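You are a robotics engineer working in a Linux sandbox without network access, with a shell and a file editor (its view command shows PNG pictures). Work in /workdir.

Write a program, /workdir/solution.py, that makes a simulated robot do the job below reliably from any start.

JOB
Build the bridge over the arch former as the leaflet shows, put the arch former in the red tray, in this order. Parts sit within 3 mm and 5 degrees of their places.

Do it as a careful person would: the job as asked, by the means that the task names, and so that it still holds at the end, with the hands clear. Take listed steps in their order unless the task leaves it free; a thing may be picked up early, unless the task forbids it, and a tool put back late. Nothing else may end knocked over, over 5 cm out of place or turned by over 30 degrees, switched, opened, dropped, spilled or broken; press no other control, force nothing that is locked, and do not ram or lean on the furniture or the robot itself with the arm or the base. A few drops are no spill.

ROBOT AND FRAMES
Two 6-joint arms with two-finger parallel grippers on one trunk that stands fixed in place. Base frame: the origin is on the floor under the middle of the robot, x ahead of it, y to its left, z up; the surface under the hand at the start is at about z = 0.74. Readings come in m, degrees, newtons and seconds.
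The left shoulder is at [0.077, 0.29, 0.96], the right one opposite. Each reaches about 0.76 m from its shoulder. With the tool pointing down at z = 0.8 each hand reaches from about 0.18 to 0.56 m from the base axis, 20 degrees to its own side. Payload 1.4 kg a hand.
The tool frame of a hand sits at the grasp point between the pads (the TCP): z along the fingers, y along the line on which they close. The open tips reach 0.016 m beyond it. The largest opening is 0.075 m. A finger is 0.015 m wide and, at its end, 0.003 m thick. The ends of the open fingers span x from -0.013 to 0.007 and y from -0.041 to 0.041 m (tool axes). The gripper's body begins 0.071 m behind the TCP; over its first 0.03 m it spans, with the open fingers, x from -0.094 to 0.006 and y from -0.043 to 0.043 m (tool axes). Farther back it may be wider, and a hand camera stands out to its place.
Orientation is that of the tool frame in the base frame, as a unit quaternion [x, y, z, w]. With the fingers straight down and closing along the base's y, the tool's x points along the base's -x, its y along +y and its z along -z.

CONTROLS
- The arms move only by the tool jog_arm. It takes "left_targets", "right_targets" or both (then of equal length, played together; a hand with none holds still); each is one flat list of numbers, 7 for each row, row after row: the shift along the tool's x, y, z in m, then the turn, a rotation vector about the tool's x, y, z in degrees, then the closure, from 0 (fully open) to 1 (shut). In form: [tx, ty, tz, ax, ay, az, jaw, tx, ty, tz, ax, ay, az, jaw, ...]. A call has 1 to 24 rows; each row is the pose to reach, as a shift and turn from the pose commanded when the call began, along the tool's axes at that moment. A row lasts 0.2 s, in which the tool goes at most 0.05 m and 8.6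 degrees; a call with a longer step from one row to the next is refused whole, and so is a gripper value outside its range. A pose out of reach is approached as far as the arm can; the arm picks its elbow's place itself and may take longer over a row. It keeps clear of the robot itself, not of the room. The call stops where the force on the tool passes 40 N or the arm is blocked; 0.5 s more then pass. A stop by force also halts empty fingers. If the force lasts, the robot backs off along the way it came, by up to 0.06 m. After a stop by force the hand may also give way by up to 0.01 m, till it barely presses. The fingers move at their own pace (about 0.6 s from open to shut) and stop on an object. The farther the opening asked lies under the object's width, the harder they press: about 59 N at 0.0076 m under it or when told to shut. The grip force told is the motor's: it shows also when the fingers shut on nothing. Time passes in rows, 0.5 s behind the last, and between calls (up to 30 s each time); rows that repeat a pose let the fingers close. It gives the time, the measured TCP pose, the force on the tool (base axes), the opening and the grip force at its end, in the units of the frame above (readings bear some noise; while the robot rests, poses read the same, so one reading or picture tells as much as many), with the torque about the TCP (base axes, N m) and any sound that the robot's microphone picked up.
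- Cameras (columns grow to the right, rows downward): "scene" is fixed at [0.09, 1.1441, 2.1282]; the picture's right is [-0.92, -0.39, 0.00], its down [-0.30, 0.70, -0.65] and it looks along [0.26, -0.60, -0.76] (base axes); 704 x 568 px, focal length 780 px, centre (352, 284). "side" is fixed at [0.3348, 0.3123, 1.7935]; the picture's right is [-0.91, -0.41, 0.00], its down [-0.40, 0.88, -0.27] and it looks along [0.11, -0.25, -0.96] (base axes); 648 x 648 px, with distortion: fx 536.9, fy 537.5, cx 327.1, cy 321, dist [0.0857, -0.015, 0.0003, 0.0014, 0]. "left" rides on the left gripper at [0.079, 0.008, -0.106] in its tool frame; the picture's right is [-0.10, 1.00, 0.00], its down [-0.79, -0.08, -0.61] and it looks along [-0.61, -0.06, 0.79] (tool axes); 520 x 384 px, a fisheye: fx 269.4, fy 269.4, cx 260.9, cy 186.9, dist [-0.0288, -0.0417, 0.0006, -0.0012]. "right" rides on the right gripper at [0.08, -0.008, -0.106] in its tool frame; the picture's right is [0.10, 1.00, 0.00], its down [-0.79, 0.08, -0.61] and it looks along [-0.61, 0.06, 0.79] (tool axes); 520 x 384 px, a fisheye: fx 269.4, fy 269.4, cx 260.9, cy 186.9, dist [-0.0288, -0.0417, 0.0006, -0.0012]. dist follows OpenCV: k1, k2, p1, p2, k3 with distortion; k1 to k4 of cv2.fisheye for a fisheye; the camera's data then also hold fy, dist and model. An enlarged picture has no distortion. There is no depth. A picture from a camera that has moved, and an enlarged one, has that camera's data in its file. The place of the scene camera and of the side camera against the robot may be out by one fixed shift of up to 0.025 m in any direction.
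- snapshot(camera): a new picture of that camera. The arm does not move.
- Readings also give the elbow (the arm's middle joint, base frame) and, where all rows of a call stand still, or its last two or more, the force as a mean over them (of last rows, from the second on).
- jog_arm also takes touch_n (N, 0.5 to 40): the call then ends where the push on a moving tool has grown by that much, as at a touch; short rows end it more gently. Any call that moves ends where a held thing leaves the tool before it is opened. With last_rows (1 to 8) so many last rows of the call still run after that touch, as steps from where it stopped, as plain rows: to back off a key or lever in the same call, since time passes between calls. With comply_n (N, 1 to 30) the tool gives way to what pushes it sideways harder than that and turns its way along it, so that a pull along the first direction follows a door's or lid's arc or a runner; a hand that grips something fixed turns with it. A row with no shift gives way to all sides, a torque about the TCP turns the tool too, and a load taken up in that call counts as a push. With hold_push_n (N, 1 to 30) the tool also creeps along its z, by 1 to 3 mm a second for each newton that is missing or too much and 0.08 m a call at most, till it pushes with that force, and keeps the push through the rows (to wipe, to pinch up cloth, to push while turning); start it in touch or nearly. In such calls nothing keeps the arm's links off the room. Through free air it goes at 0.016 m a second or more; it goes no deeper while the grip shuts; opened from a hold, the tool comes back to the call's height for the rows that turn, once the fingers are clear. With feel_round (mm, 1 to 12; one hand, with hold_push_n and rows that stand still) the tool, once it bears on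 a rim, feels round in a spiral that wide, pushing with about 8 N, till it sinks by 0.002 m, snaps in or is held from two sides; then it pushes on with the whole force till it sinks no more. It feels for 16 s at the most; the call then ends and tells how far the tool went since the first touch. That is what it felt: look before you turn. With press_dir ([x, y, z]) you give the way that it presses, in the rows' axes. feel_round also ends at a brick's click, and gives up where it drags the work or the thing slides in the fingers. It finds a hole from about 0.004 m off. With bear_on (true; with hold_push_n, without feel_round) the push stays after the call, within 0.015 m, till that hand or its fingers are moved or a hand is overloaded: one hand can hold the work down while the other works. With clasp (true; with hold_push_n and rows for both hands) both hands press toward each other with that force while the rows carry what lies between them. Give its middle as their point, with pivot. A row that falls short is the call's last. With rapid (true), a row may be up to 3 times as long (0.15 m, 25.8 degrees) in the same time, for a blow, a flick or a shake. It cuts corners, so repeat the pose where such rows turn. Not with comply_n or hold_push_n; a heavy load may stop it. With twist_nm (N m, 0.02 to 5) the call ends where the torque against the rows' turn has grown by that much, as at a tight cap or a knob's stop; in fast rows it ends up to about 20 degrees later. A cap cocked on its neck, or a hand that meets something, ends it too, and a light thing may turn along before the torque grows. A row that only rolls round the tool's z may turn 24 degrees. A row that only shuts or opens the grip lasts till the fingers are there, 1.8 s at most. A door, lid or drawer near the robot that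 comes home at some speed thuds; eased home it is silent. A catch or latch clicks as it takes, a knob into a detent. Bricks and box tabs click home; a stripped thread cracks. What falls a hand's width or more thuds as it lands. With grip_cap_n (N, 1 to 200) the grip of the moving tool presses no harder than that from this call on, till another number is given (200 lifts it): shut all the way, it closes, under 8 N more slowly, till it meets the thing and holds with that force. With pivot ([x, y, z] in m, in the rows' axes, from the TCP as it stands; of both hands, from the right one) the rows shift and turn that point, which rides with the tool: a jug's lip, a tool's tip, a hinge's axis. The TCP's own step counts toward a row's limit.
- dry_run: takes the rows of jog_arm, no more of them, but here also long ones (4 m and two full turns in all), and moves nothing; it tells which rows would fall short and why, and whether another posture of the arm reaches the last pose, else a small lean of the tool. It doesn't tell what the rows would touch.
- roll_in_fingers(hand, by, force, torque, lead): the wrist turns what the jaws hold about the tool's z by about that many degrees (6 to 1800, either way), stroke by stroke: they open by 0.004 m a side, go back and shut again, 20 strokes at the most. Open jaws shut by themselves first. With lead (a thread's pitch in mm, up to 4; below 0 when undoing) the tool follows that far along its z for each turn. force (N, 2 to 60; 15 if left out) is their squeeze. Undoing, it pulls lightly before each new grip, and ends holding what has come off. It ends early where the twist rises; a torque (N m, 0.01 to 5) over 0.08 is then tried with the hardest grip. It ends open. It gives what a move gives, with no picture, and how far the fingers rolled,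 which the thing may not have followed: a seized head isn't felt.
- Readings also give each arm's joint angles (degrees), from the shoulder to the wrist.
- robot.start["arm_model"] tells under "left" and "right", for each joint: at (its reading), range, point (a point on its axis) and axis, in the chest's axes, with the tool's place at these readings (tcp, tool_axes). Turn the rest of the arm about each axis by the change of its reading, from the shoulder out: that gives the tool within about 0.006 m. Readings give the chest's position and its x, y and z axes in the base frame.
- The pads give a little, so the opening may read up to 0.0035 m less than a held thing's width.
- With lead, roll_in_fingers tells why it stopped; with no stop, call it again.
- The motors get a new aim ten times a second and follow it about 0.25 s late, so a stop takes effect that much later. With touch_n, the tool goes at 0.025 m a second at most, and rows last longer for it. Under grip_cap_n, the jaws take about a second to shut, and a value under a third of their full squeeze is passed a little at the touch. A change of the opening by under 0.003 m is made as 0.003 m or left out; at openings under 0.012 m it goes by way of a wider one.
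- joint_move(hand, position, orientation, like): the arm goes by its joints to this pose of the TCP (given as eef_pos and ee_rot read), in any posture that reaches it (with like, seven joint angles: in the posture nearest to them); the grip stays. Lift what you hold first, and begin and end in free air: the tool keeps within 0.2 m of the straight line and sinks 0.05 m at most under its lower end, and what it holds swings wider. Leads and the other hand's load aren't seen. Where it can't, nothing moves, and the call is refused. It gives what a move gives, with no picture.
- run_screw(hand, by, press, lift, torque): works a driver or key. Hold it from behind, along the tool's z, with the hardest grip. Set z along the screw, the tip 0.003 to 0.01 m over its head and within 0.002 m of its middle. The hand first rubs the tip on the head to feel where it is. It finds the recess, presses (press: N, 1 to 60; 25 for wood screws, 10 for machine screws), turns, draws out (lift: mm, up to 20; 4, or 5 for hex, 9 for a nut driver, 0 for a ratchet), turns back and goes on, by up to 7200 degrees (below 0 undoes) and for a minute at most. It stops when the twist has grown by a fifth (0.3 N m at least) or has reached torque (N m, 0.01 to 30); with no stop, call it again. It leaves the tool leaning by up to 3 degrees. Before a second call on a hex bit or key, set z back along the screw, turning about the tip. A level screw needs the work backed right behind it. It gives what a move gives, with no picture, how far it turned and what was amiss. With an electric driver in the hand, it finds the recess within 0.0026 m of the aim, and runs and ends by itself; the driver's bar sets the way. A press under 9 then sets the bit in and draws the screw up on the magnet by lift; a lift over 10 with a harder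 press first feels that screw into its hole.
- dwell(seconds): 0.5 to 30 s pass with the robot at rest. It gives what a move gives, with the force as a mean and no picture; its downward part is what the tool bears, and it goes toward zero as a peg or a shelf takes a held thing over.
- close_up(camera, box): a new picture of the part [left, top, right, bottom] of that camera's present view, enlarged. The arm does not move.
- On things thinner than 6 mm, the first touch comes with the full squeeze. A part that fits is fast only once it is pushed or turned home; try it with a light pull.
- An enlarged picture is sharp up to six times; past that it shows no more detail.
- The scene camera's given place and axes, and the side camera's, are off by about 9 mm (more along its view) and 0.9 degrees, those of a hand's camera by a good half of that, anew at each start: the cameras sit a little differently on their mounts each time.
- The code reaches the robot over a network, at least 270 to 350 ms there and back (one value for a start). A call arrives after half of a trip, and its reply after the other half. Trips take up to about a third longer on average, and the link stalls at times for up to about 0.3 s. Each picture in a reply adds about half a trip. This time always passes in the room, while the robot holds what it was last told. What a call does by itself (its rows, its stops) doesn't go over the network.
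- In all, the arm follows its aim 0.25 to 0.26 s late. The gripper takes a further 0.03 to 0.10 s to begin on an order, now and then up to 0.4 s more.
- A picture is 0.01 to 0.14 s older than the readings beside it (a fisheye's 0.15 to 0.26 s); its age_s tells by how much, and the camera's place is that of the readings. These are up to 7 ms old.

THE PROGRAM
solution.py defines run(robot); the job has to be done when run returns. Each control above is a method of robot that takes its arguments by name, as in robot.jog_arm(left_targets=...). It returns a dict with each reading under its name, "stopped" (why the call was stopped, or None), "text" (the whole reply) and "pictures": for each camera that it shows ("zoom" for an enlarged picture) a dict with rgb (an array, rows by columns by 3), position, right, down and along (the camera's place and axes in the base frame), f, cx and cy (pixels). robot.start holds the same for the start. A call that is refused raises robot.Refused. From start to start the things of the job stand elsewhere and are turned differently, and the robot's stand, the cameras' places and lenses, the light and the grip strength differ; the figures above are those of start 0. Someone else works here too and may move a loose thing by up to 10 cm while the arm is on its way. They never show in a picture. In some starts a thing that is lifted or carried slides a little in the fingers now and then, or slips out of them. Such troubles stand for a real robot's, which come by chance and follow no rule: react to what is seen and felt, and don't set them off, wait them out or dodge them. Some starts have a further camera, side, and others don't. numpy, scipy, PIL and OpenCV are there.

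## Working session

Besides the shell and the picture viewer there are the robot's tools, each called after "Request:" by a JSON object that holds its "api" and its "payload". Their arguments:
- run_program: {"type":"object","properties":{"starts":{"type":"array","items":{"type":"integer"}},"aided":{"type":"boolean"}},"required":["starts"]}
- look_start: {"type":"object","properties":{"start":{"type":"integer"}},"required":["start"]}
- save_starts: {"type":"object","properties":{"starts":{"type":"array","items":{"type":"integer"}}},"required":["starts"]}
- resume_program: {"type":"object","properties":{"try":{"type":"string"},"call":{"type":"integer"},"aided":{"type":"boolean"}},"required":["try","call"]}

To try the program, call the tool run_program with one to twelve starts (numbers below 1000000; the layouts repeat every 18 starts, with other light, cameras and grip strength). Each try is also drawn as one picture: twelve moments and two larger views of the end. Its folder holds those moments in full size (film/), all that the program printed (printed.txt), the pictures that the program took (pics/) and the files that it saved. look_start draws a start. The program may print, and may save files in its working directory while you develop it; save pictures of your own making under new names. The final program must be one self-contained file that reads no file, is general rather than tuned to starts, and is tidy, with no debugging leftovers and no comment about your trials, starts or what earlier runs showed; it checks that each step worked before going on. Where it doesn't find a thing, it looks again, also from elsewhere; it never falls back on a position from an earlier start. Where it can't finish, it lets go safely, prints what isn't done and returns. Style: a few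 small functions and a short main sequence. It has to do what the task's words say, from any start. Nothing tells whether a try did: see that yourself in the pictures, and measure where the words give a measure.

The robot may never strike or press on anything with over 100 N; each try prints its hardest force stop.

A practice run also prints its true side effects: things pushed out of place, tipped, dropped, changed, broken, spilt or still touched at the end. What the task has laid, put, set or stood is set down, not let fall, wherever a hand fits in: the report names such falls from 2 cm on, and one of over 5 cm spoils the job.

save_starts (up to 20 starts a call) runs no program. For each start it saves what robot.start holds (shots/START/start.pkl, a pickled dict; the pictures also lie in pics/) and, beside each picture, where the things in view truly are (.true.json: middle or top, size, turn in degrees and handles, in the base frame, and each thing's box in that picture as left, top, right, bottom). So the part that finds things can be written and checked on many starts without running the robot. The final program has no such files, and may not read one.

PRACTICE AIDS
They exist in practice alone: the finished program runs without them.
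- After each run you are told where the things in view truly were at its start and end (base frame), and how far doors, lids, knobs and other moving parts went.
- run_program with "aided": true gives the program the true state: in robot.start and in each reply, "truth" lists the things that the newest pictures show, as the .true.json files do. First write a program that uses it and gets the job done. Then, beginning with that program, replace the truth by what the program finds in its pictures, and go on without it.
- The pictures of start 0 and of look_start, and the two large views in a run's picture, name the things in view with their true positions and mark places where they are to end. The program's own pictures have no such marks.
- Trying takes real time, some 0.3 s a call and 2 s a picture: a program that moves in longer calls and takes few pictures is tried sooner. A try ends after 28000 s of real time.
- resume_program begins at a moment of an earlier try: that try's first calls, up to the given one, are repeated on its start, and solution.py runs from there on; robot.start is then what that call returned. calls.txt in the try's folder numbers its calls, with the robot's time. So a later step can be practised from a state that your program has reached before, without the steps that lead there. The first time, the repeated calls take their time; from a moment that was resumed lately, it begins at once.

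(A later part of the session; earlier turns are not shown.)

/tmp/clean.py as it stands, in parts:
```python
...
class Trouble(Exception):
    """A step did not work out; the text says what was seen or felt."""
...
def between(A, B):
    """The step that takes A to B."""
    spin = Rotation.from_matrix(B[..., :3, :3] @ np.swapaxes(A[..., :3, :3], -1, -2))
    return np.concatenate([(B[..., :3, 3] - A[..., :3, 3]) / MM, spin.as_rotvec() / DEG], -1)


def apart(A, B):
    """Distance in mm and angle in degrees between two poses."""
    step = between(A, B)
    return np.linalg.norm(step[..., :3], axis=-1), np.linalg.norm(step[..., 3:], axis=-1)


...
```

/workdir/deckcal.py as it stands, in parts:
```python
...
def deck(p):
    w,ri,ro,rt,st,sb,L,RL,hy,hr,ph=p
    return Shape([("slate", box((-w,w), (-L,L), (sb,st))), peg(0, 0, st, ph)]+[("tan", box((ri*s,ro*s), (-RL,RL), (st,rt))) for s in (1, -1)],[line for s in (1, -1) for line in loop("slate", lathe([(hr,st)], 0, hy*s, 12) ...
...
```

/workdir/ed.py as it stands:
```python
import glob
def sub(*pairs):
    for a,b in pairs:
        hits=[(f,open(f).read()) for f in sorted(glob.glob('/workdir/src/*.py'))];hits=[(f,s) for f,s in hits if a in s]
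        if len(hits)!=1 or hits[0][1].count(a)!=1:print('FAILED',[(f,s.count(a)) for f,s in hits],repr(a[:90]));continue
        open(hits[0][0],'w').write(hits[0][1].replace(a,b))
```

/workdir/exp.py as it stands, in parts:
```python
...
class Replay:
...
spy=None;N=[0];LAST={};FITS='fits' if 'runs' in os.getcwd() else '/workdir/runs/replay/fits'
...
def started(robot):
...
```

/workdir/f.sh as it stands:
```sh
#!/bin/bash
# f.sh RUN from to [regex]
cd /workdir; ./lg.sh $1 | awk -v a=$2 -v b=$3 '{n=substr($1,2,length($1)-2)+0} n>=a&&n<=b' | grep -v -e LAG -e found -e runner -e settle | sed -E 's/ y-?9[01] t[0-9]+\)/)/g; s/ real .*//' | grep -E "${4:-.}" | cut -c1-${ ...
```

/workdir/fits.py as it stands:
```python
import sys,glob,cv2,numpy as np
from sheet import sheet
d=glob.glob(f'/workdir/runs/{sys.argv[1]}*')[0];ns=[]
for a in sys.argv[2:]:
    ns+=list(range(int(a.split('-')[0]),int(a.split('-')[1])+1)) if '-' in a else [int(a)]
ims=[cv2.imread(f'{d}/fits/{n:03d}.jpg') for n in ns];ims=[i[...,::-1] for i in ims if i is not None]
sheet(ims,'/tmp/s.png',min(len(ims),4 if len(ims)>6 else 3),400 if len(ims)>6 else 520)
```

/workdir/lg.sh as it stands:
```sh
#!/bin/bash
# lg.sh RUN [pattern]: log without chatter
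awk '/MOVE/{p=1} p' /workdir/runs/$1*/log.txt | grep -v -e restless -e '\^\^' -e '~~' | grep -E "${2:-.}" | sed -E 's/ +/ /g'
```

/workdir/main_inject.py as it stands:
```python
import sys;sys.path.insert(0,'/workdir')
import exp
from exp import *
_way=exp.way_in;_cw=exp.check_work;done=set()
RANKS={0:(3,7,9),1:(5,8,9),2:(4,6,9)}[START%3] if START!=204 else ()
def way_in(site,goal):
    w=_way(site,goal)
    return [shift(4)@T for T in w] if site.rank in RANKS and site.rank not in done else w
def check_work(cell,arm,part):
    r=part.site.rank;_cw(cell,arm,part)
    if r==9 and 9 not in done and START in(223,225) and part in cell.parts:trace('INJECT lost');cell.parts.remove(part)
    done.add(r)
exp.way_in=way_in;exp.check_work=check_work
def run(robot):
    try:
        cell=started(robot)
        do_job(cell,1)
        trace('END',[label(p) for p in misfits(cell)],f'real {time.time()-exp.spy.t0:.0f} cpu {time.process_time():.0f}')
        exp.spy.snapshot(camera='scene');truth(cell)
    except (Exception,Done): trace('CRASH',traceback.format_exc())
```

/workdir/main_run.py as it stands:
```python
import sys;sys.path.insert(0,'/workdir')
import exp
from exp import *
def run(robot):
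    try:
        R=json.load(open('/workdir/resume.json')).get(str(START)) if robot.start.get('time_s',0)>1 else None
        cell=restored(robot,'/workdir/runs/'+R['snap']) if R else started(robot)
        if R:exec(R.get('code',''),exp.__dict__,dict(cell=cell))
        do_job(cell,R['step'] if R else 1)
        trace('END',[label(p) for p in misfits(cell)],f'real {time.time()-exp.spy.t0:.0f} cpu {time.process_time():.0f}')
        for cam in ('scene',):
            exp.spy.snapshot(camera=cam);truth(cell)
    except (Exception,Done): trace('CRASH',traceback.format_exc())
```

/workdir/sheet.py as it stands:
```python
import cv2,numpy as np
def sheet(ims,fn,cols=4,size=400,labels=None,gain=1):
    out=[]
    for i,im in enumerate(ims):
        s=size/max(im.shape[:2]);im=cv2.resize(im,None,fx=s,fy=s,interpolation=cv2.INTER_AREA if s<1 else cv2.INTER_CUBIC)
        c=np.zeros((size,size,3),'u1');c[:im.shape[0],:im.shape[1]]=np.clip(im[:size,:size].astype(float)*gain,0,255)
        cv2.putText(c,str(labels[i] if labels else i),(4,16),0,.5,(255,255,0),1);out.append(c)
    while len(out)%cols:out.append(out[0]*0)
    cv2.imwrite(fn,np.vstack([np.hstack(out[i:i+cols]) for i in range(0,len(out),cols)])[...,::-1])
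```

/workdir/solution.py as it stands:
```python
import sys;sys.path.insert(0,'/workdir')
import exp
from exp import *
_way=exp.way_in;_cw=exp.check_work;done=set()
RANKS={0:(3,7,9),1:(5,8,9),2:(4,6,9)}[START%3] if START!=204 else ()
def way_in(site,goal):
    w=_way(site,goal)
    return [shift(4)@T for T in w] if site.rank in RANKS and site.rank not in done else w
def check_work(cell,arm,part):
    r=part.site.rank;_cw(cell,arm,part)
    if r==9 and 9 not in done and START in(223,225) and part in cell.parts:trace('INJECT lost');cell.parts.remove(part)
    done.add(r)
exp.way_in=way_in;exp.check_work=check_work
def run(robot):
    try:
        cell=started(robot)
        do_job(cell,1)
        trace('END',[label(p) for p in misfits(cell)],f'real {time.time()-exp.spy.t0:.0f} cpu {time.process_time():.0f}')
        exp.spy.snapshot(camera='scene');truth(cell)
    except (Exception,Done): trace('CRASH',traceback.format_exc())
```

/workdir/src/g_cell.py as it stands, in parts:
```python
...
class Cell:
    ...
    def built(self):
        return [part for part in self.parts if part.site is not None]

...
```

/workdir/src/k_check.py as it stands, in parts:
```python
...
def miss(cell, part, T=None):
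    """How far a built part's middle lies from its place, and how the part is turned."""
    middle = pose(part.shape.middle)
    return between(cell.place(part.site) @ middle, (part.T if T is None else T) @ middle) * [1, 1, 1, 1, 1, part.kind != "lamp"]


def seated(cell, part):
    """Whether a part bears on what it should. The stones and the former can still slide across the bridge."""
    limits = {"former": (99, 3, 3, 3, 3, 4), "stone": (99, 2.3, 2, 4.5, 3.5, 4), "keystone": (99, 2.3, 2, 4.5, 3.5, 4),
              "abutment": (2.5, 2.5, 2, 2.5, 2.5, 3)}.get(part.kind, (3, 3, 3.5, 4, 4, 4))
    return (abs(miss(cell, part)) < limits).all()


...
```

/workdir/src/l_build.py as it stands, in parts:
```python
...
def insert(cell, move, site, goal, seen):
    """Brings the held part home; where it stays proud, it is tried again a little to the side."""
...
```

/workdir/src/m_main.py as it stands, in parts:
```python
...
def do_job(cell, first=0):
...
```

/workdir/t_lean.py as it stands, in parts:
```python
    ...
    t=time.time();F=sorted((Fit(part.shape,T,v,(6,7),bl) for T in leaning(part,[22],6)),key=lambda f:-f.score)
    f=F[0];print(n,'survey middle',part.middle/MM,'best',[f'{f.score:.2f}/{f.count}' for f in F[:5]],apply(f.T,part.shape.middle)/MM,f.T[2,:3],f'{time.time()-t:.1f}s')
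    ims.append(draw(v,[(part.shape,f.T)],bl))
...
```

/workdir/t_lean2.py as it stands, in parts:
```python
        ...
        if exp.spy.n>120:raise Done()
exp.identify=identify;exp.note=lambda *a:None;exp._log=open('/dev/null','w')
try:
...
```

View /tmp/s.png

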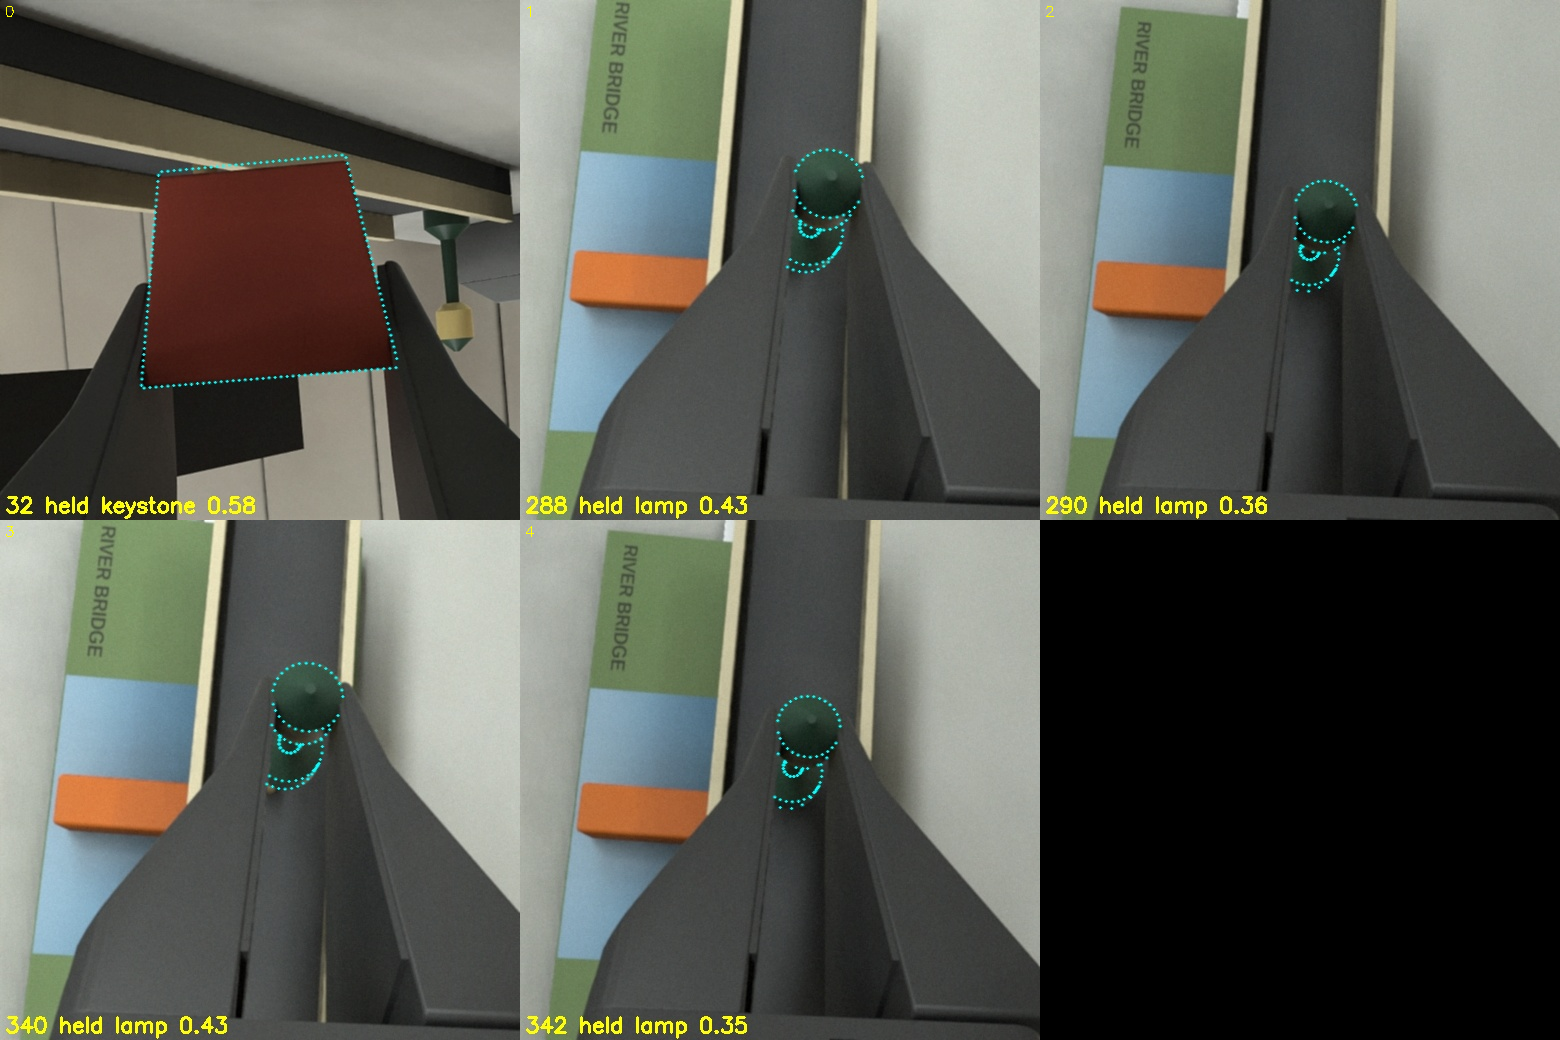

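```bash
cd /workdir && grep TRUTH runs/035_start221/log.txt | awk 'length>250' | sed -n '1p;$p' | cut -c1-520; awk '/STEP 4/,/STEP 5/' runs/035_start221/log.txt | grep "SITS\|FUSED\|bridge" | cut -c1-130; cat stats3.py | head -40
```

```text
[514] TRUTH f0(-2,0.0,-0.3 y-90 t0) a1(0,0.5,0.2 y90 t0) a2(0,-0.5,0.2 y-90 t0) s3(0,-0.1,0.8 y-90 t54) s4(0,1.1,0.8 y90 t54) s5(-2,-0.2,-0.3 y-90 t36) s6(-2,0.2,0.7 y-90 t36) s7(-2,0.7,-0.6 y90 t18) s8(1,0.3,0.4 y90 t18) k9(-1,0.0,0.2 y90 t1) p10(-1,-0.4,0.4 y-90 t0)
[730] TRUTH a1(0,0.5,0.2 y90 t0) a2(0,-0.5,0.2 y-90 t0) s3(0,-1.1,0.8 y-90 t54) s4(0,1.1,0.8 y90 t54) s5(-3,-0.2,-0.3 y-90 t36) s6(-2,0.2,0.7 y-90 t36) s7(-2,-0.3,-0.6 y90 t18) s8(0,0.3,-0.6 y90 t18) k9(-1,0.0,0.2 y90 t0) p10(0,-0.4,0.4 y-90 t0) p11(-1,0.4,0.4 y-90 t0) d12(0,0.0,-0.1 y-90 t0) l13(0,-1.0,0.0 y12 t0)
[661]    #357 bridge plate 0.57 632 [ 3.05  7.16 -1.63 -0.07 -0.12  0.03]
[662] SITS abut1 [-0.67 -0.06  0.6  -0.2   1.25  0.79] 0.8 128
[663] SITS ston4 [ 0.5   1.13  0.14  0.18 -0.61  0.18] 0.7 166
[664] SITS keys9 [-4.26  1.28  3.34  0.1  -2.48  0.02] 0.76 135
[665] SITS ston8 [ 2.22 -0.48 -1.42 -0.06 -0.64 -0.59] 0.82 109
[666] SITS ston6 [-2.25  0.92  1.26  0.3  -0.63  0.99] 0.76 181
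[669]    #363 bridge plate 0.51 706 [-0.47 -0.72 -0.08  0.05  0.14  0.05]
[670] SITS keys9 [-7.4   0.37  3.74  0.01  2.3  -0.13] 0.82 137
[672]    #365 bridge plate 0.53 654 [-0.13 -1.61  0.85 -0.   -0.1   0.1 ]
[672] SITS keys9 [-2.09  0.34  2.53 -0.03 -4.02 -0.32] 0.88 62
[674]    #367 bridge plate 0.51 516 [ 0.16 -0.06  0.35  0.26  0.06 -0.27]
[675] SITS keys9 [-0.43 -0.4  -0.12 -0.96  1.49 -0.63] 0.93 92
[675] FUSED keys9 [-0.6   0.02  0.87 -0.32 -0.08 -0.36] 3
[678]    #369 bridge plate 0.54 628 [-0.35  2.59 -1.08  0.29 -0.58 -0.11]
[678] SITS ston6 [-0.93  0.09  0.33  0.06  0.15  0.33] 0.74 92
[680]    #371 bridge plate 0.56 573 [ 0.15 -0.89 -0.83 -0.04 -0.19 -0.12]
[680] SITS ston6 [-0.95  0.27  0.22 -0.13  0.17 -0.25] 0.67 111
[682]    #373 bridge plate 0.49 770 [ 1.54  1.67  0.25 -0.41 -0.19 -0.08]
[682] SITS ston6 [-0.85  0.57  0.14 -0.12  0.24  0.01] 0.7 119
[682] FUSED ston6 [-0.37  0.23 -0.08 -0.06  0.19  0.03] 3
[684]    #375 bridge plate 0.74 1177 [ 0.82 -0.38 -0.98  0.26  0.13  0.14]
[684] SITS deck12 [ 0.11 -0.13  0.03  0.02 -0.14  0.03] 0.83 571
[684] SITS pier10 [-0.45 -0.1  -0.1   0.03 -0.04  0.02] 0.78 60
[686] SITS lamp13 [ 0.54  0.27  0.23 -0.05  0.06  0.  ] 0.45 139
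[689]    #379 bridge plate 0.60 638 [-0.44  0.47 -0.54  0.14  0.13  0.13]
[689] SITS abut2 [ 0.12  0.19  0.04 -0.11  0.11  0.04] 0.7 60
[690] SITS ston3 [ 2.98 -0.76 -1.41  0.24 -0.37  1.03] 0.78 143
[691] SITS keys9 [-3.55 -1.87  1.91 -0.88  2.47 -1.06] 0.92 113
[692] SITS ston7 [-1.21  0.06 -0.04  0.01  0.32  0.17] 0.7 147
[692] SITS ston5 [-1.3  -0.07 -0.05  0.    0.    0.05] 0.67 63
[694]    #385 bridge plate 0.65 603 [ 0.57 -0.06 -1.41  0.    0.17  0.09]
[694] SITS ston3 [ 1.69 -0.87 -0.39  0.22 -0.03  0.61] 0.8 81
[696]    #387 bridge plate 0.63 541 [-0.46  1.85 -0.   -0.01  0.13  0.24]
[696] SITS ston3 [ 2.15 -0.86 -0.33  0.24  0.01  0.49] 0.79 81
[698]    #389 bridge plate 0.59 785 [-0.27 -0.38 -0.78 -0.    0.23  0.06]
[698] SITS ston3 [ 1.55 -0.25 -0.49  0.13 -0.03  0.37] 0.71 79
[698] FUSED ston3 [ 0.93 -0.82  0.14  0.2  -0.02  0.49] 3
[700]    #391 bridge plate 0.54 710 [-1.01  1.03  0.39 -0.13 -0.03  0.14]
[700] SITS keys9 [-3.16 -0.04  3.1   0.06 -3.71 -0.15] 0.88 60
[702]    #393 bridge plate 0.53 633 [-0.9   0.84  0.64 -0.06 -0.08  0.23]
[702] SITS keys9 [-2.7   0.18  2.8   0.02 -4.   -0.22] 0.85 62
[705]    #395 bridge plate 0.53 515 [ 0.64 -1.46  0.83  0.26 -0.12 -0.15]
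[706] SITS keys9 [-0.12 -0.27 -0.03 -0.5   0.95 -0.68] 0.92 92
[706] FUSED keys9 [-0.45 -0.19  1.33 -0.14 -2.25 -0.35] 3
[708]    #397 bridge plate 0.71 1244 [ 0.05  0.84 -0.26 -0.03  0.47 -0.11]
[708] SITS deck12 [ 0.31  0.07  0.   -0.12 -0.18 -0.22] 0.82 562
[708] SITS pier11 [-0.28  0.16 -0.09 -0.07 -0.04 -0.1 ] 0.8 62
[708] SITS lamp13 [ 0.43 -0.31 -0.01  0.1   0.04 -0.  ] 0.59 87
import re,glob,sys,numpy as np
def arr(l):return np.array(re.findall(r'-?\d+\.?\d*(?:e-?\d+)?',l[l.index('[',2):l.index(']',l.index('[',2))]),float)
rows=[]
for d in sorted(sum((glob.glob(f'/workdir/runs/{r}*') for r in sys.argv[1:]),[])):
    cur=None
    for l in open(d+'/log.txt'):
        if ' MOVE ' in l:cur=dict(run=d[-3:],new='/033' in d or '/034' in d,arm=l.split()[2][0],kind=l.split()[3],w=l.split()[4],lean=re.search(r'lean (\S+)',l)[1])
        elif cur is None:continue
        elif '  goal' in l:cur['goal']=arr(l)
        elif 'end miss' in l:cur['end']=arr(l)
        elif 'SITS' in l and 'None' not in l and 'end' in cur and 'sits' not in cur:cur['sits']=arr(l);cur['rank']=int(re.search(r'SITS \D+(\d+)',l)[1])
        elif 'TRUTH' in l and 'sits' in cur:
            m=re.search(r' [a-z]%d\(([^ ]+) y(\S+) t(\d+)'%cur['rank'],l)
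            if m and 'stone' in cur['kind']:cur['true']=np.array(m[1].split(','),float);rows.append(cur)
            cur=None
        elif 'TROUBLE' in l:cur=None
for r in rows:
    r['tilt']=np.degrees(np.arcsin(min(1,r['goal'][2]/22))) if r['w']=='w44' else -1
    slope={3:54,4:54,5:36,6:36,7:18,8:18,9:0}[r['rank']]
    r['aim']=(1.5-slope/40 if r['new'] else .8)+min(.16*max(r['tilt'],0),3)
    r['kick']=r['true'][0]-r['aim']
for rk in((3,),(4,),(5,),(6,),(7,),(8,),(9,)):
    print('rank',rk,' '.join(f"{r['arm']}{r['lean'][0]}t{r['tilt']:.0f}:{r['kick']:.1f}" for r in sorted(rows,key=lambda r:r['tilt']) if r['rank'] in rk and (r['tilt']>3 or r['tilt']<0)))
    F=[r for r in rows if r['rank'] in rk and 0<=r['tilt']<=3];print('      flat',len(F),np.mean([r['kick'] for r in F]).round(2) if F else '',np.std([r['kick'] for r in F]).round(2) if F else '', 'vision err',np.mean([r['sits'][0]-r['true'][0] for r in rows if r['rank'] in rk]).round(2),np.std([r['sits'][0]-r['true'][0] for r in rows if r['rank'] in rk]).round(2))
```

```bash
cd /workdir && cat > stats4.py <<'E'
import re,glob,sys,numpy as np
def arr(l):return np.array(re.findall(r'-?\d+\.?\d*(?:e-?\d+)?',l[l.index('[',2):l.index(']',l.index('[',2))]),float)
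PLX={0:585,5:635,6:635,7:635,8:585,9:485,11:585,13:585,14:585,15:585}
for d in sorted(sum((glob.glob(f'/workdir/runs/{r}*') for r in sys.argv[1:]),[])):
    try:L=open(d+'/log.txt').read().split('\n')
    except FileNotFoundError:continue
    E={'SITS':[],'FUSED':[],'ab':[]};pend=[];T={};deck=False;last=''
    for l in L:
        if 'STEP 2' in l:deck=True
        m=re.search(r'(SITS|FUSED) (ston|keys|abut)(\d+) \[',l)
        if m and not deck:
            if m[1]=='FUSED':
                if int(m[3]) in T and m[2]!='abut':E['FUSED'].append(arr(l)[0]-T[int(m[3])])
            else:pend.append((int(m[3]),arr(l)[0]))
        elif 'TRUTH' in l:
            t={int(a):float(b) for a,b in re.findall(r' [aks](\d+)\((-?\d+),',l)};T.update(t)
            for r,x in pend:
                if r in t:E['SITS' if r>2 else 'ab'].append(x-t[r])
            pend=[]
    s=int(d.split('start')[-1].split('_')[0])
    if len(E['SITS'])>8:print(d[14:],PLX.get(s%18,535),*[f"{k} {np.mean(v):5.2f}±{np.std(v):.2f}({len(v)})" for k,v in E.items() if v],'end',[int(T.get(r,99)) for r in range(3,10)])
E
python3 stats4.py 029 030 031 032 033 035
```

```text
030_start109 535 SITS  0.36±1.55(88) ab  1.08±0.49(16) end [-1, 0, 0, 0, 0, -1, 0]
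031_start109 535 SITS  0.01±1.09(23) FUSED  0.34±0.39(4) ab  0.50±0.62(2) end [-1, 0, 0, -1, 0, -1, -2]
032_start121 585 SITS  0.06±1.16(33) FUSED  0.09±0.59(4) ab  0.06±0.18(4) end [1, 1, 0, -1, -1, 0, -1]
032_start122 585 SITS  0.22±0.88(35) FUSED  0.69±0.20(4) ab  0.09±0.45(6) end [0, 1, 1, 1, 1, 0, 0]
032_start123 585 SITS -0.31±1.04(38) FUSED  0.19±0.36(5) ab -0.08±0.11(6) end [1, 1, 1, 0, 0, -1, -2]
032_start124 535 SITS  0.34±0.60(27) FUSED  0.51±0.00(1) ab  0.01±0.20(6) end [0, 0, 1, 0, 0, 0, 1]
032_start126 585 SITS  0.68±0.88(27) FUSED  1.34±0.34(2) ab  0.34±0.27(4) end [0, 0, -1, 0, -2, -3, -3]
032_start128 535 SITS  0.15±0.79(30) FUSED  0.58±0.06(3) ab  0.19±0.24(4) end [0, 1, 0, 0, 0, 0, 0]
032_start131 635 SITS  1.06±0.99(37) FUSED  0.78±0.73(4) ab  0.18±0.06(4) end [-1, 2, 0, 0, -1, 1, 1]
032_start132 635 SITS  0.32±0.75(35) FUSED  0.49±0.48(3) ab  0.12±0.12(4) end [2, 1, 1, 1, -1, 0, 0]
032_start133 635 SITS -0.64±1.42(31) FUSED -0.12±1.00(3) ab -0.59±0.44(4) end [2, 2, 2, 1, -1, 0, 0]
032_start135 485 SITS  0.71±0.40(27) ab -0.06±0.20(6) end [1, -1, 1, 0, 0, 0, 0]
033_start137 585 SITS  0.01±0.83(32) FUSED  0.19±0.54(4) ab  0.47±0.30(4) end [0, -1, 0, 0, 0, 0, -1]
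033_start140 585 SITS  0.28±0.44(29) FUSED -0.24±0.07(2) ab  0.20±0.65(4) end [-1, -2, 0, 0, -1, -2, -1]
033_start148 535 SITS  0.07±0.81(37) FUSED  0.08±0.44(4) ab -0.10±0.18(6) end [0, 0, 0, 1, 0, 0, 0]
033_start149 635 SITS  0.42±1.07(29) FUSED  0.93±0.03(2) ab  0.20±0.15(4) end [0, 0, 2, 0, 0, 1, 1]
033_start150 635 SITS -0.51±1.06(27) FUSED -1.05±0.72(2) ab  0.03±0.13(5) end [1, 1, 2, 0, 2, -1, 0]
033_start151 635 SITS -0.20±1.36(30) FUSED -0.81±0.89(3) ab  0.11±0.24(4) end [1, 1, 2, 1, 1, 1, 1]
033_start152 585 SITS  0.27±0.71(30) FUSED  0.60±0.12(2) ab -0.06±0.22(4) end [0, 0, 1, 1, 1, 1, 1]
033_start154 535 SITS  0.39±0.79(29) FUSED  0.63±0.18(3) ab  0.11±0.31(4) end [0, 0, -1, 0, 1, 0, 0]
033_start156 535 SITS  0.83±0.76(30) FUSED  0.69±0.17(2) ab  0.16±0.15(5) end [-1, 0, 0, 0, 1, 0, 1]
033_start161 535 SITS -0.04±1.19(33) FUSED  0.27±0.36(4) ab  0.26±0.21(4) end [0, 0, 1, 0, 1, -1, 0]
035_start204 635 SITS -0.15±1.09(36) FUSED  0.48±0.23(5) ab  0.06±0.24(5) end [-1, 0, 0, 0, 2, 0, 1]
035_start221 635 SITS  0.93±1.14(50) FUSED  0.65±0.40(7) ab  0.15±0.30(6) end [0, 0, -3, -2, -2, 0, -1]
035_start222 635 SITS  0.49±1.01(51) FUSED  0.32±0.37(7) ab  0.16±0.11(4) end [2, 0, 1, -1, -1, 1, 2]
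035_start223 635 SITS  0.60±1.02(54) FUSED  0.99±0.49(8) ab -0.09±0.44(4) end [-1, -1, -1, 0, 0, -1, 2]
035_start224 585 SITS  0.43±0.94(48) FUSED  0.56±0.33(7) ab  0.17±0.38(4) end [0, 0, -2, -1, 0, 0, 0]
035_start225 485 SITS  0.63±0.38(45) FUSED  0.81±0.32(6) ab -0.14±0.15(4) end [1, 0, 0, 1, -1, -1, -1]
```

```bash
cd /workdir && cat > /tmp/e.py <<'E'
from ed import sub
sub(('''    The deck is seen from its end, where a roll or a long slide hardly shows; the pads keep it square.
''','''    The deck is seen from its end, where a roll or a long slide hardly shows; the pads keep it square. The lamp is as dark as the deck.
'''),
('''    if fit.score < 0.4:
        raise Trouble(f"the {part.kind} does not show in the fingers")''','''    if fit.score < (0.25 if part.kind == "lamp" else 0.4):
        raise Trouble(f"the {part.kind} does not show in the fingers")'''),
('not -1.4 < miss(cell, part)[0] < 2.6','not -1.1 < miss(cell, part)[0] < 2.5'))
E
PYTHONPATH=. python3 /tmp/e.py; cat > t_rival.py <<'E'
import sys;sys.path.insert(0,'/workdir')
import exp
from exp import *
_ob=Fit.or_better;rat=[]
def ob(self,guesses,spread,margin):
    t=time.time();o=_ob(self,guesses,spread,0.);kind=[k for k in SHAPES if SHAPES[k] is self.shape][0]
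    if o is not self and o.proof>0.9*self.proof and (apart(o.T,self.T)[0]>4 and abs(o.T[2,2]-self.T[2,2])>.02 or o.proof>margin*self.proof):print(exp.spy.n,kind,spread is LEANING,f'{self.score:.2f}/{self.count} -> {o.score:.2f}/{o.count} ratio {o.proof/self.proof:.2f} margin {margin}',between(self.T,o.T),f'{time.time()-t:.1f}s',flush=True)
    rat.append(time.time()-t)
    return o if o.proof>margin*self.proof else self
Fit.or_better=ob
exp.misfits=lambda cell:[part for part in cell.built() if not seated(cell, part) or "stone" in part.kind and not -1.4 < miss(cell, part)[0] < 2.6]
if sys.argv[1][:3]=='035':exec(open('main_inject.py').read().split('from exp import *')[1].split('def run')[0].replace('START','int(sys.argv[1][-3:])'))
exp.note=lambda *a:None;exp._log=open('/dev/null','w')
try:
    cell=started(Replay(sys.argv[1]));do_job(cell,1)
except Done as e:print('done',e)
print('calls',exp.spy.n,len(rat),f'{sum(rat):.0f}s')
E
export OMP_NUM_THREADS=1 OPENBLAS_NUM_THREADS=1; timeout 560 python3 t_rival.py 035_start224
```

```text
done close_up asked, jog_arm recorded
calls 578 23 10s
```

```bash
cd /workdir && cp main_run.py solution.py && echo '{"222": {"snap": "035_start222/snaps/557.pkl", "step": 2}}' > resume.json
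```

```text
(no output)
```

Request:
{"api": "resume_program", "payload": {"try": "035_start222", "call": 557, "aided": true}}

```text
start 222: the program ran to its end; ended at 2659 s after 528 calls; force stops 0; side effects: none; picture: runs/036_start222/film.png
truly, at the start (base frame, m): abutment block middle [0.37, -0.19, 0.764], turned 85.0 degrees; abutment block middle [0.471, -0.2, 0.764], turned 140.0 degrees; arch stone middle [0.421, 0.291, 0.753], turned 106.0 degrees; arch stone middle [0.521, 0.45, 0.753], turned 93.0 degrees; arch stone middle [0.39, 0.219, 0.753], turned -32.0 degrees; arch stone middle [0.445, 0.526, 0.753], turned 87.0 degrees; arch stone middle [0.446, 0.382, 0.753], turned 6.0 degrees; arch stone middle [0.641, 0.311, 0.753], turned -11.0 degrees; keystone middle [0.572, 0.279, 0.753], turned -105.0 degrees; bridge pier middle [0.485, -0.097, 0.772], turned 22.0 degrees; bridge pier middle [0.699, -0.036, 0.772], turned 95.0 degrees; road deck middle [0.472, 0.09, 0.749], turned -85.0 degrees; model lamp post middle [0.43, -0.345, 0.77], turned 14.0 degrees; arch former middle [0.616, 0.145, 0.786], turned -13.0 degrees; red tray top [0.64, -0.285, 0.744], turned -90.0 degrees; red tray middle [0.64, -0.285, 0.752], turned -90.0 degrees
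truly, at the end (base frame, m): abutment block middle [0.63, 0.15, 0.774], turned 90.0 degrees; abutment block middle [0.63, -0.05, 0.774], turned -90.0 degrees; arch stone middle [0.63, 0.12, 0.794], turned -90.0 degrees; arch stone middle [0.632, -0.022, 0.795], turned -90.0 degrees; arch stone middle [0.631, -0.002, 0.814], turned -90.0 degrees; arch stone middle [0.63, 0.023, 0.825], turned -90.0 degrees; arch stone middle [0.629, 0.1, 0.813], turned 90.0 degrees; arch stone middle [0.631, 0.076, 0.825], turned -90.0 degrees; keystone middle [0.632, 0.049, 0.83], turned 90.0 degrees; bridge pier middle [0.63, 0.167, 0.822], turned 90.0 degrees; bridge pier middle [0.629, -0.067, 0.822], turned 90.0 degrees; road deck middle [0.564, 0.044, 0.807], turned -90.0 degrees; model lamp post middle [0.43, -0.345, 0.77], turned 14.0 degrees; arch former middle [0.597, 0.049, 0.786], turned -90.0 degrees; red tray top [0.64, -0.285, 0.744], turned -90.0 degrees
Not done: setting piers, deck and lamp, drawing the former out, checking the bridge, putting the former in the tray. The trouble: the bridge does not show where it stood.
```

```bash
cd /workdir; ./lg.sh 036_start222 'MOVE|TROUBLE|STOP|lying|held|FUSED|LOST|REPICK|PUSH|MISSING|end miss' | cut -c1-210 | head -70
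```

```text
[557] MOVE left pier w44 twist 30 from [ 537.69 -136.98] to [380.91 -15.05 740. ] last=False tilt 0 lean u42 real 1 cpu 2 sim 0
[559] #1 lying pier 0.68 378 [-2.43 -0.07 -0.25 0.98 -0.82 -2.31]
[559] MOVE right pier w44 twist 0 from [ 535.46 -136.91] to [ 400.91 -231.05 740. ] last=False tilt 0 lean u48 real 12 cpu 6 sim 1278
[563] #2 lying pier 0.68 352 [-0.38 -2.22 -0.88 -0.39 -0.23 -0.43]
[566] #3 lying pier 0.74 410 [-0.03 -0.28 0.31 0.24 0.33 0.06]
[573] #4 held pier 0.72 377 [ 0.26 0.41 0.91 -0.02 -0.22 0.16]
[576] MOVE right pier w26 twist 0 from [ 400.91 -231.05] to [628.91 -60.45 789.4 ] last=True tilt 0 lean d36 real 89 cpu 14 sim 1329
[578] #5 lying pier 0.74 277 [ 2.29 -1.48 -1.57 -0.29 0.11 -0.81]
[580] #6 lying pier 0.76 305 [-0.6 0.69 -0.07 -0.06 0.44 0.13]
[585] #8 held pier 0.69 197 [-0.11 0.07 -0.36 -0.14 0.14 0.14]
[587] #10 held pier 0.68 179 [-0. 0.03 -0.13 0.11 0.14 -0.18]
[591] #12 held pier 0.67 168 [ 0.09 0. 0.02 -0.02 0.03 -0.02]
[591] end miss [ 0.31 0.83 3.72 -0.22 0.09 -0.07] 1.8
[594] MOVE left deck w50 twist 0 from [474.65 98.17] to [628.25 56.95 850.12] last=True tilt 14 lean u33 real 162 cpu 17 sim 1371
[598] #15 lying deck 0.71 552 [-2.31 0.42 -0.53 0.19 0.27 0.03]
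[601] #16 lying deck 0.68 483 [ 0.05 -0.15 0.03 0.08 0.28 -0.02]
[607] #18 held deck 0.61 445 [-0.1 1.11 -0.28 -0.04 0. -0. ]
[610] #19 held deck 0.60 448 [-0.09 0.39 -0.02 0.24 0. 0.05]
[615] #20 held deck 0.61 446 [ 0.04 0.04 -0.11 0.11 0. 0.01]
[615] end miss [ 0.67 -3.49 5.66 -0.45 -0.15 -0.2 ] 4.8
[627] LOST deck12
[645] MISSING ['deck']
[673] MISSING ['deck']
[680] LOST deck12
[680] TROUBLE not found: deck
[693] LOST form0
[701] TROUBLE the bridge does not show where it stood
[715] FUSED abut1 [ 0.75 -0.8 -0.21 -0.18 0.5 0.38] 2
[728] FUSED abut2 [ 2.58 1.55 0.96 -1.11 -0.06 -1.08] 1
[735] FUSED ston3 [ 3.1 -0.46 0.51 0.77 0.56 0.56] 2
[756] MISSING ['deck', 'former']
[785] MISSING ['deck', 'former']
[792] LOST form0
[799] LOST deck12
[799] TROUBLE not found: deck, former
[818] FUSED abut2 [ 0.62 0.42 0.19 -0.22 0.07 -0.01] 1
[824] FUSED ston3 [ 5.03 -1.55 -0.51 0.33 -1.86 -0.65] 2
[845] MISSING ['deck', 'former']
[875] MISSING ['deck', 'former']
[882] LOST form0
[889] LOST deck12
[889] TROUBLE not found: deck, former
[909] LOST abut2
[915] FUSED ston3 [ 5.17 1.02 -1.01 1.62 0.95 0.89] 1
[936] MISSING ['deck', 'former', 'abutment']
[966] MISSING ['deck', 'former', 'abutment']
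[974] LOST form0
[977] TROUBLE the bridge does not show where it stood
[992] FUSED abut1 [ 0.74 -0.43 0.24 0.25 0.08 0.1 ] 1
[1004] FUSED ston3 [-0.95 -4.07 3.57 1.28 1.99 5.44] 3
[1011] FUSED ston5 [ 2.45 -0.67 0.04 0.07 0.02 -0.19] 2
[1016] TROUBLE the bridge does not show where it stood
[1030] FUSED abut1 [ 0.9 -0.52 0.5 -0.14 0.1 0.25] 1
[1042] FUSED ston3 [ 3.34 -2.03 -0.25 0.62 0.73 0.82] 2
[1052] FUSED ston5 [ 2.58 -0.58 0.03 -0. 0.06 -0.07] 2
[1055] TROUBLE the bridge does not show where it stood
[1070] FUSED abut1 [ 0.8 -0.47 0.58 -0.21 0.1 0.31] 1
[1079] TROUBLE the bridge does not show where it stood
```

View /workdir/runs/036_start222/film.png

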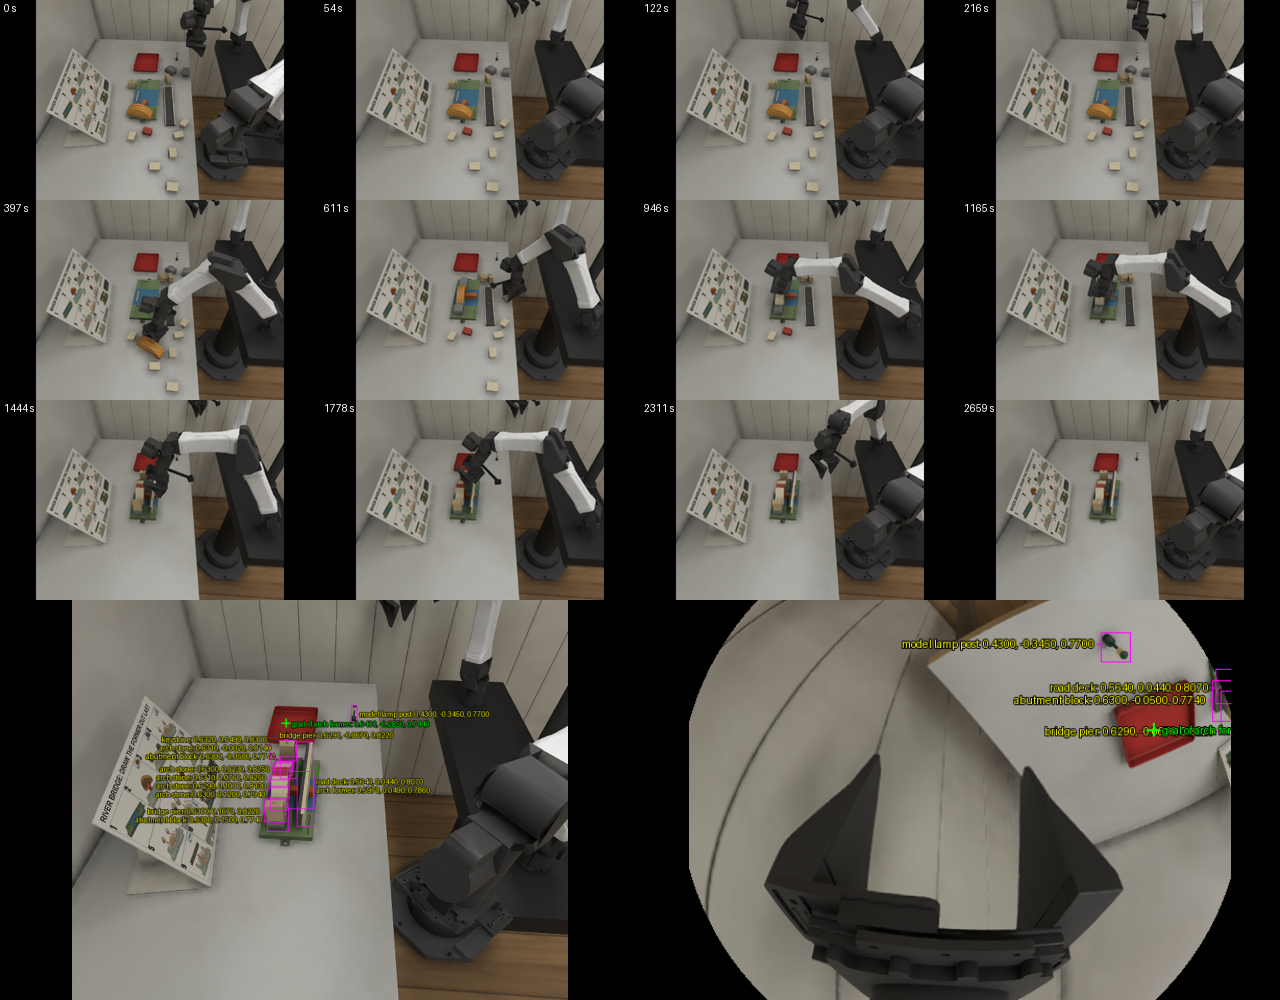

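```bash
cd /workdir && ./f.sh 036_start222 594 627 | cut -c1-330; python3 fits.py 036_start222 17-25
```

```text
[594] #13 bridge plate 0.52 521 [ 0.18 -1.16 -0.07 0.22 0.09 0.01]
[594] #14 built pier 0.67 199 [-0.09 0.81 0.28 -0.26 0.17 -0.21]
[594] SITS pier11 [-0.01 0.93 0.27 -0.26 0.17 -0.21] 0.67 199
[594] TRUTH f0(-1,-1.0,-0.3) a1(0,0.5,0.2) a2(0,-0.5,0.2) s3(2,-2.1,0.8) s4(0,0.1,-0.2) s5(1,-1.2,0.7 y-89 t36) s6(-1,-0.8,-0.3) s7(-1,
[594] MOVE left deck w50 twist 0 from [474.65 98.17] to [628.25 56.95 850.12] last=True tilt 14 lean u33
[598] #15 lying deck 0.71 552 [-2.31 0.42 -0.53 0.19 0.27 0.03]
[601] #16 lying deck 0.68 483 [ 0.05 -0.15 0.03 0.08 0.28 -0.02]
[607] #17 bridge plate 0.60 309 [-0.88 -0.86 -0.53 0.26 0.1 0.07]
[607] #18 held deck 0.61 445 [-0.1 1.11 -0.28 -0.04 0. -0. ]
[607] goal [ -0.65 0. 5.32 -21.94 -0. 178.66] 4.52321582472089
[610] #19 held deck 0.60 448 [-0.09 0.39 -0.02 0.24 0. 0.05]
[610] hover miss [ 0.73 -1.3 -0.45 0.5 0.13 0.1 ]
[613] lag [ 0.63 -1.62 4.87 -0.32 -0.18 -0.21]
[615] #20 held deck 0.61 446 [ 0.04 0.04 -0.11 0.11 0. 0.01]
[615] end miss [ 0.67 -3.49 5.66 -0.45 -0.15 -0.2 ] 4.8
[619] #21 bridge plate 0.61 473 [-0.15 -1.07 -0.27 0.19 0.07 -0.01]
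[619] #22 built deck 0.31 745 [-5.86 6.43 -3.73 1.53 -6.54 1.3 ]
[619] SITS deck12 None 0.31 745
[619] #23 built keystone 0.00 0 [0. 0. 0. 0. 0. 0.]
[620] #24 built stone 0.77 38 [-0.31 -0.26 0. 0.01 0.02 0.05]
[621] #25 built stone 0.72 55 [-0.13 0.15 -0.02 -0.03 0.01 -0.12]
[621] SITS ston7 [-0.19 0.16 -0.01 -0.03 0.01 -0.12] 0.72 55
[621] TRUTH f0(-1,-1.0,-0.3) a1(0,0.5,0.2) a2(0,-0.5,0.2) s3(2,-2.1,0.8) s4(0,0.1,-0.2) s5(1,-1.2,0.7) s6(-1,-0.8,-0.3) s7(0,-0.3,-0.6)
[623] #26 bridge plate 0.41 472 [ 0.6 -0.02 -0.4 -0.17 -0.07 -0. ]
[623] #27 built deck 0.25 560 [11.66 -1.28 1.58 -0.9 0.87 -1.34]
[623] SITS deck12 None 0.25 560
[623] TRUTH f0(-1,-1.0,-0.3) a1(0,0.5,0.2) a2(0,-0.5,0.2) s3(2,-2.1,0.8) s4(0,0.1,-0.2) s5(1,-1.2,0.7) s6(-1,-0.8,-0.3) s7(0,-0.3,-0.6)
[625] #28 bridge plate 0.38 473 [ 0.46 0.13 -0.64 -0.16 0.01 0.02]
[625] #29 built deck 0.23 578 [ 1.4 -0.13 0.32 -0.08 0.2 -0.08]
[625] SITS deck12 None 0.23 578
[625] TRUTH f0(-1,-1.0,-0.3) a1(0,0.5,0.2) a2(0,-0.5,0.2) s3(2,-2.1,0.8) s4(0,0.1,-0.2) s5(1,-1.2,0.7) s6(-1,-0.8,-0.3) s7(0,-0.3,-0.6)
[627] #30 bridge plate 0.51 492 [ 0.04 2.12 -0.62 -0.16 0.05 0.16]
[627] #31 built deck 0.14 716 [-2.37 -0.09 -0.21 0.18 -0.15 -0.17]
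[627] SITS deck12 None 0.14 716
[627] TRUTH f0(-1,-1.0,-0.3) a1(0,0.5,0.2) a2(0,-0.5,0.2) s3(2,-2.1,0.8) s4(0,0.1,-0.2) s5(1,-1.2,0.7) s6(-1,-0.8,-0.3) s7(0,-0.3,-0.6)
[627] LOST deck12
```

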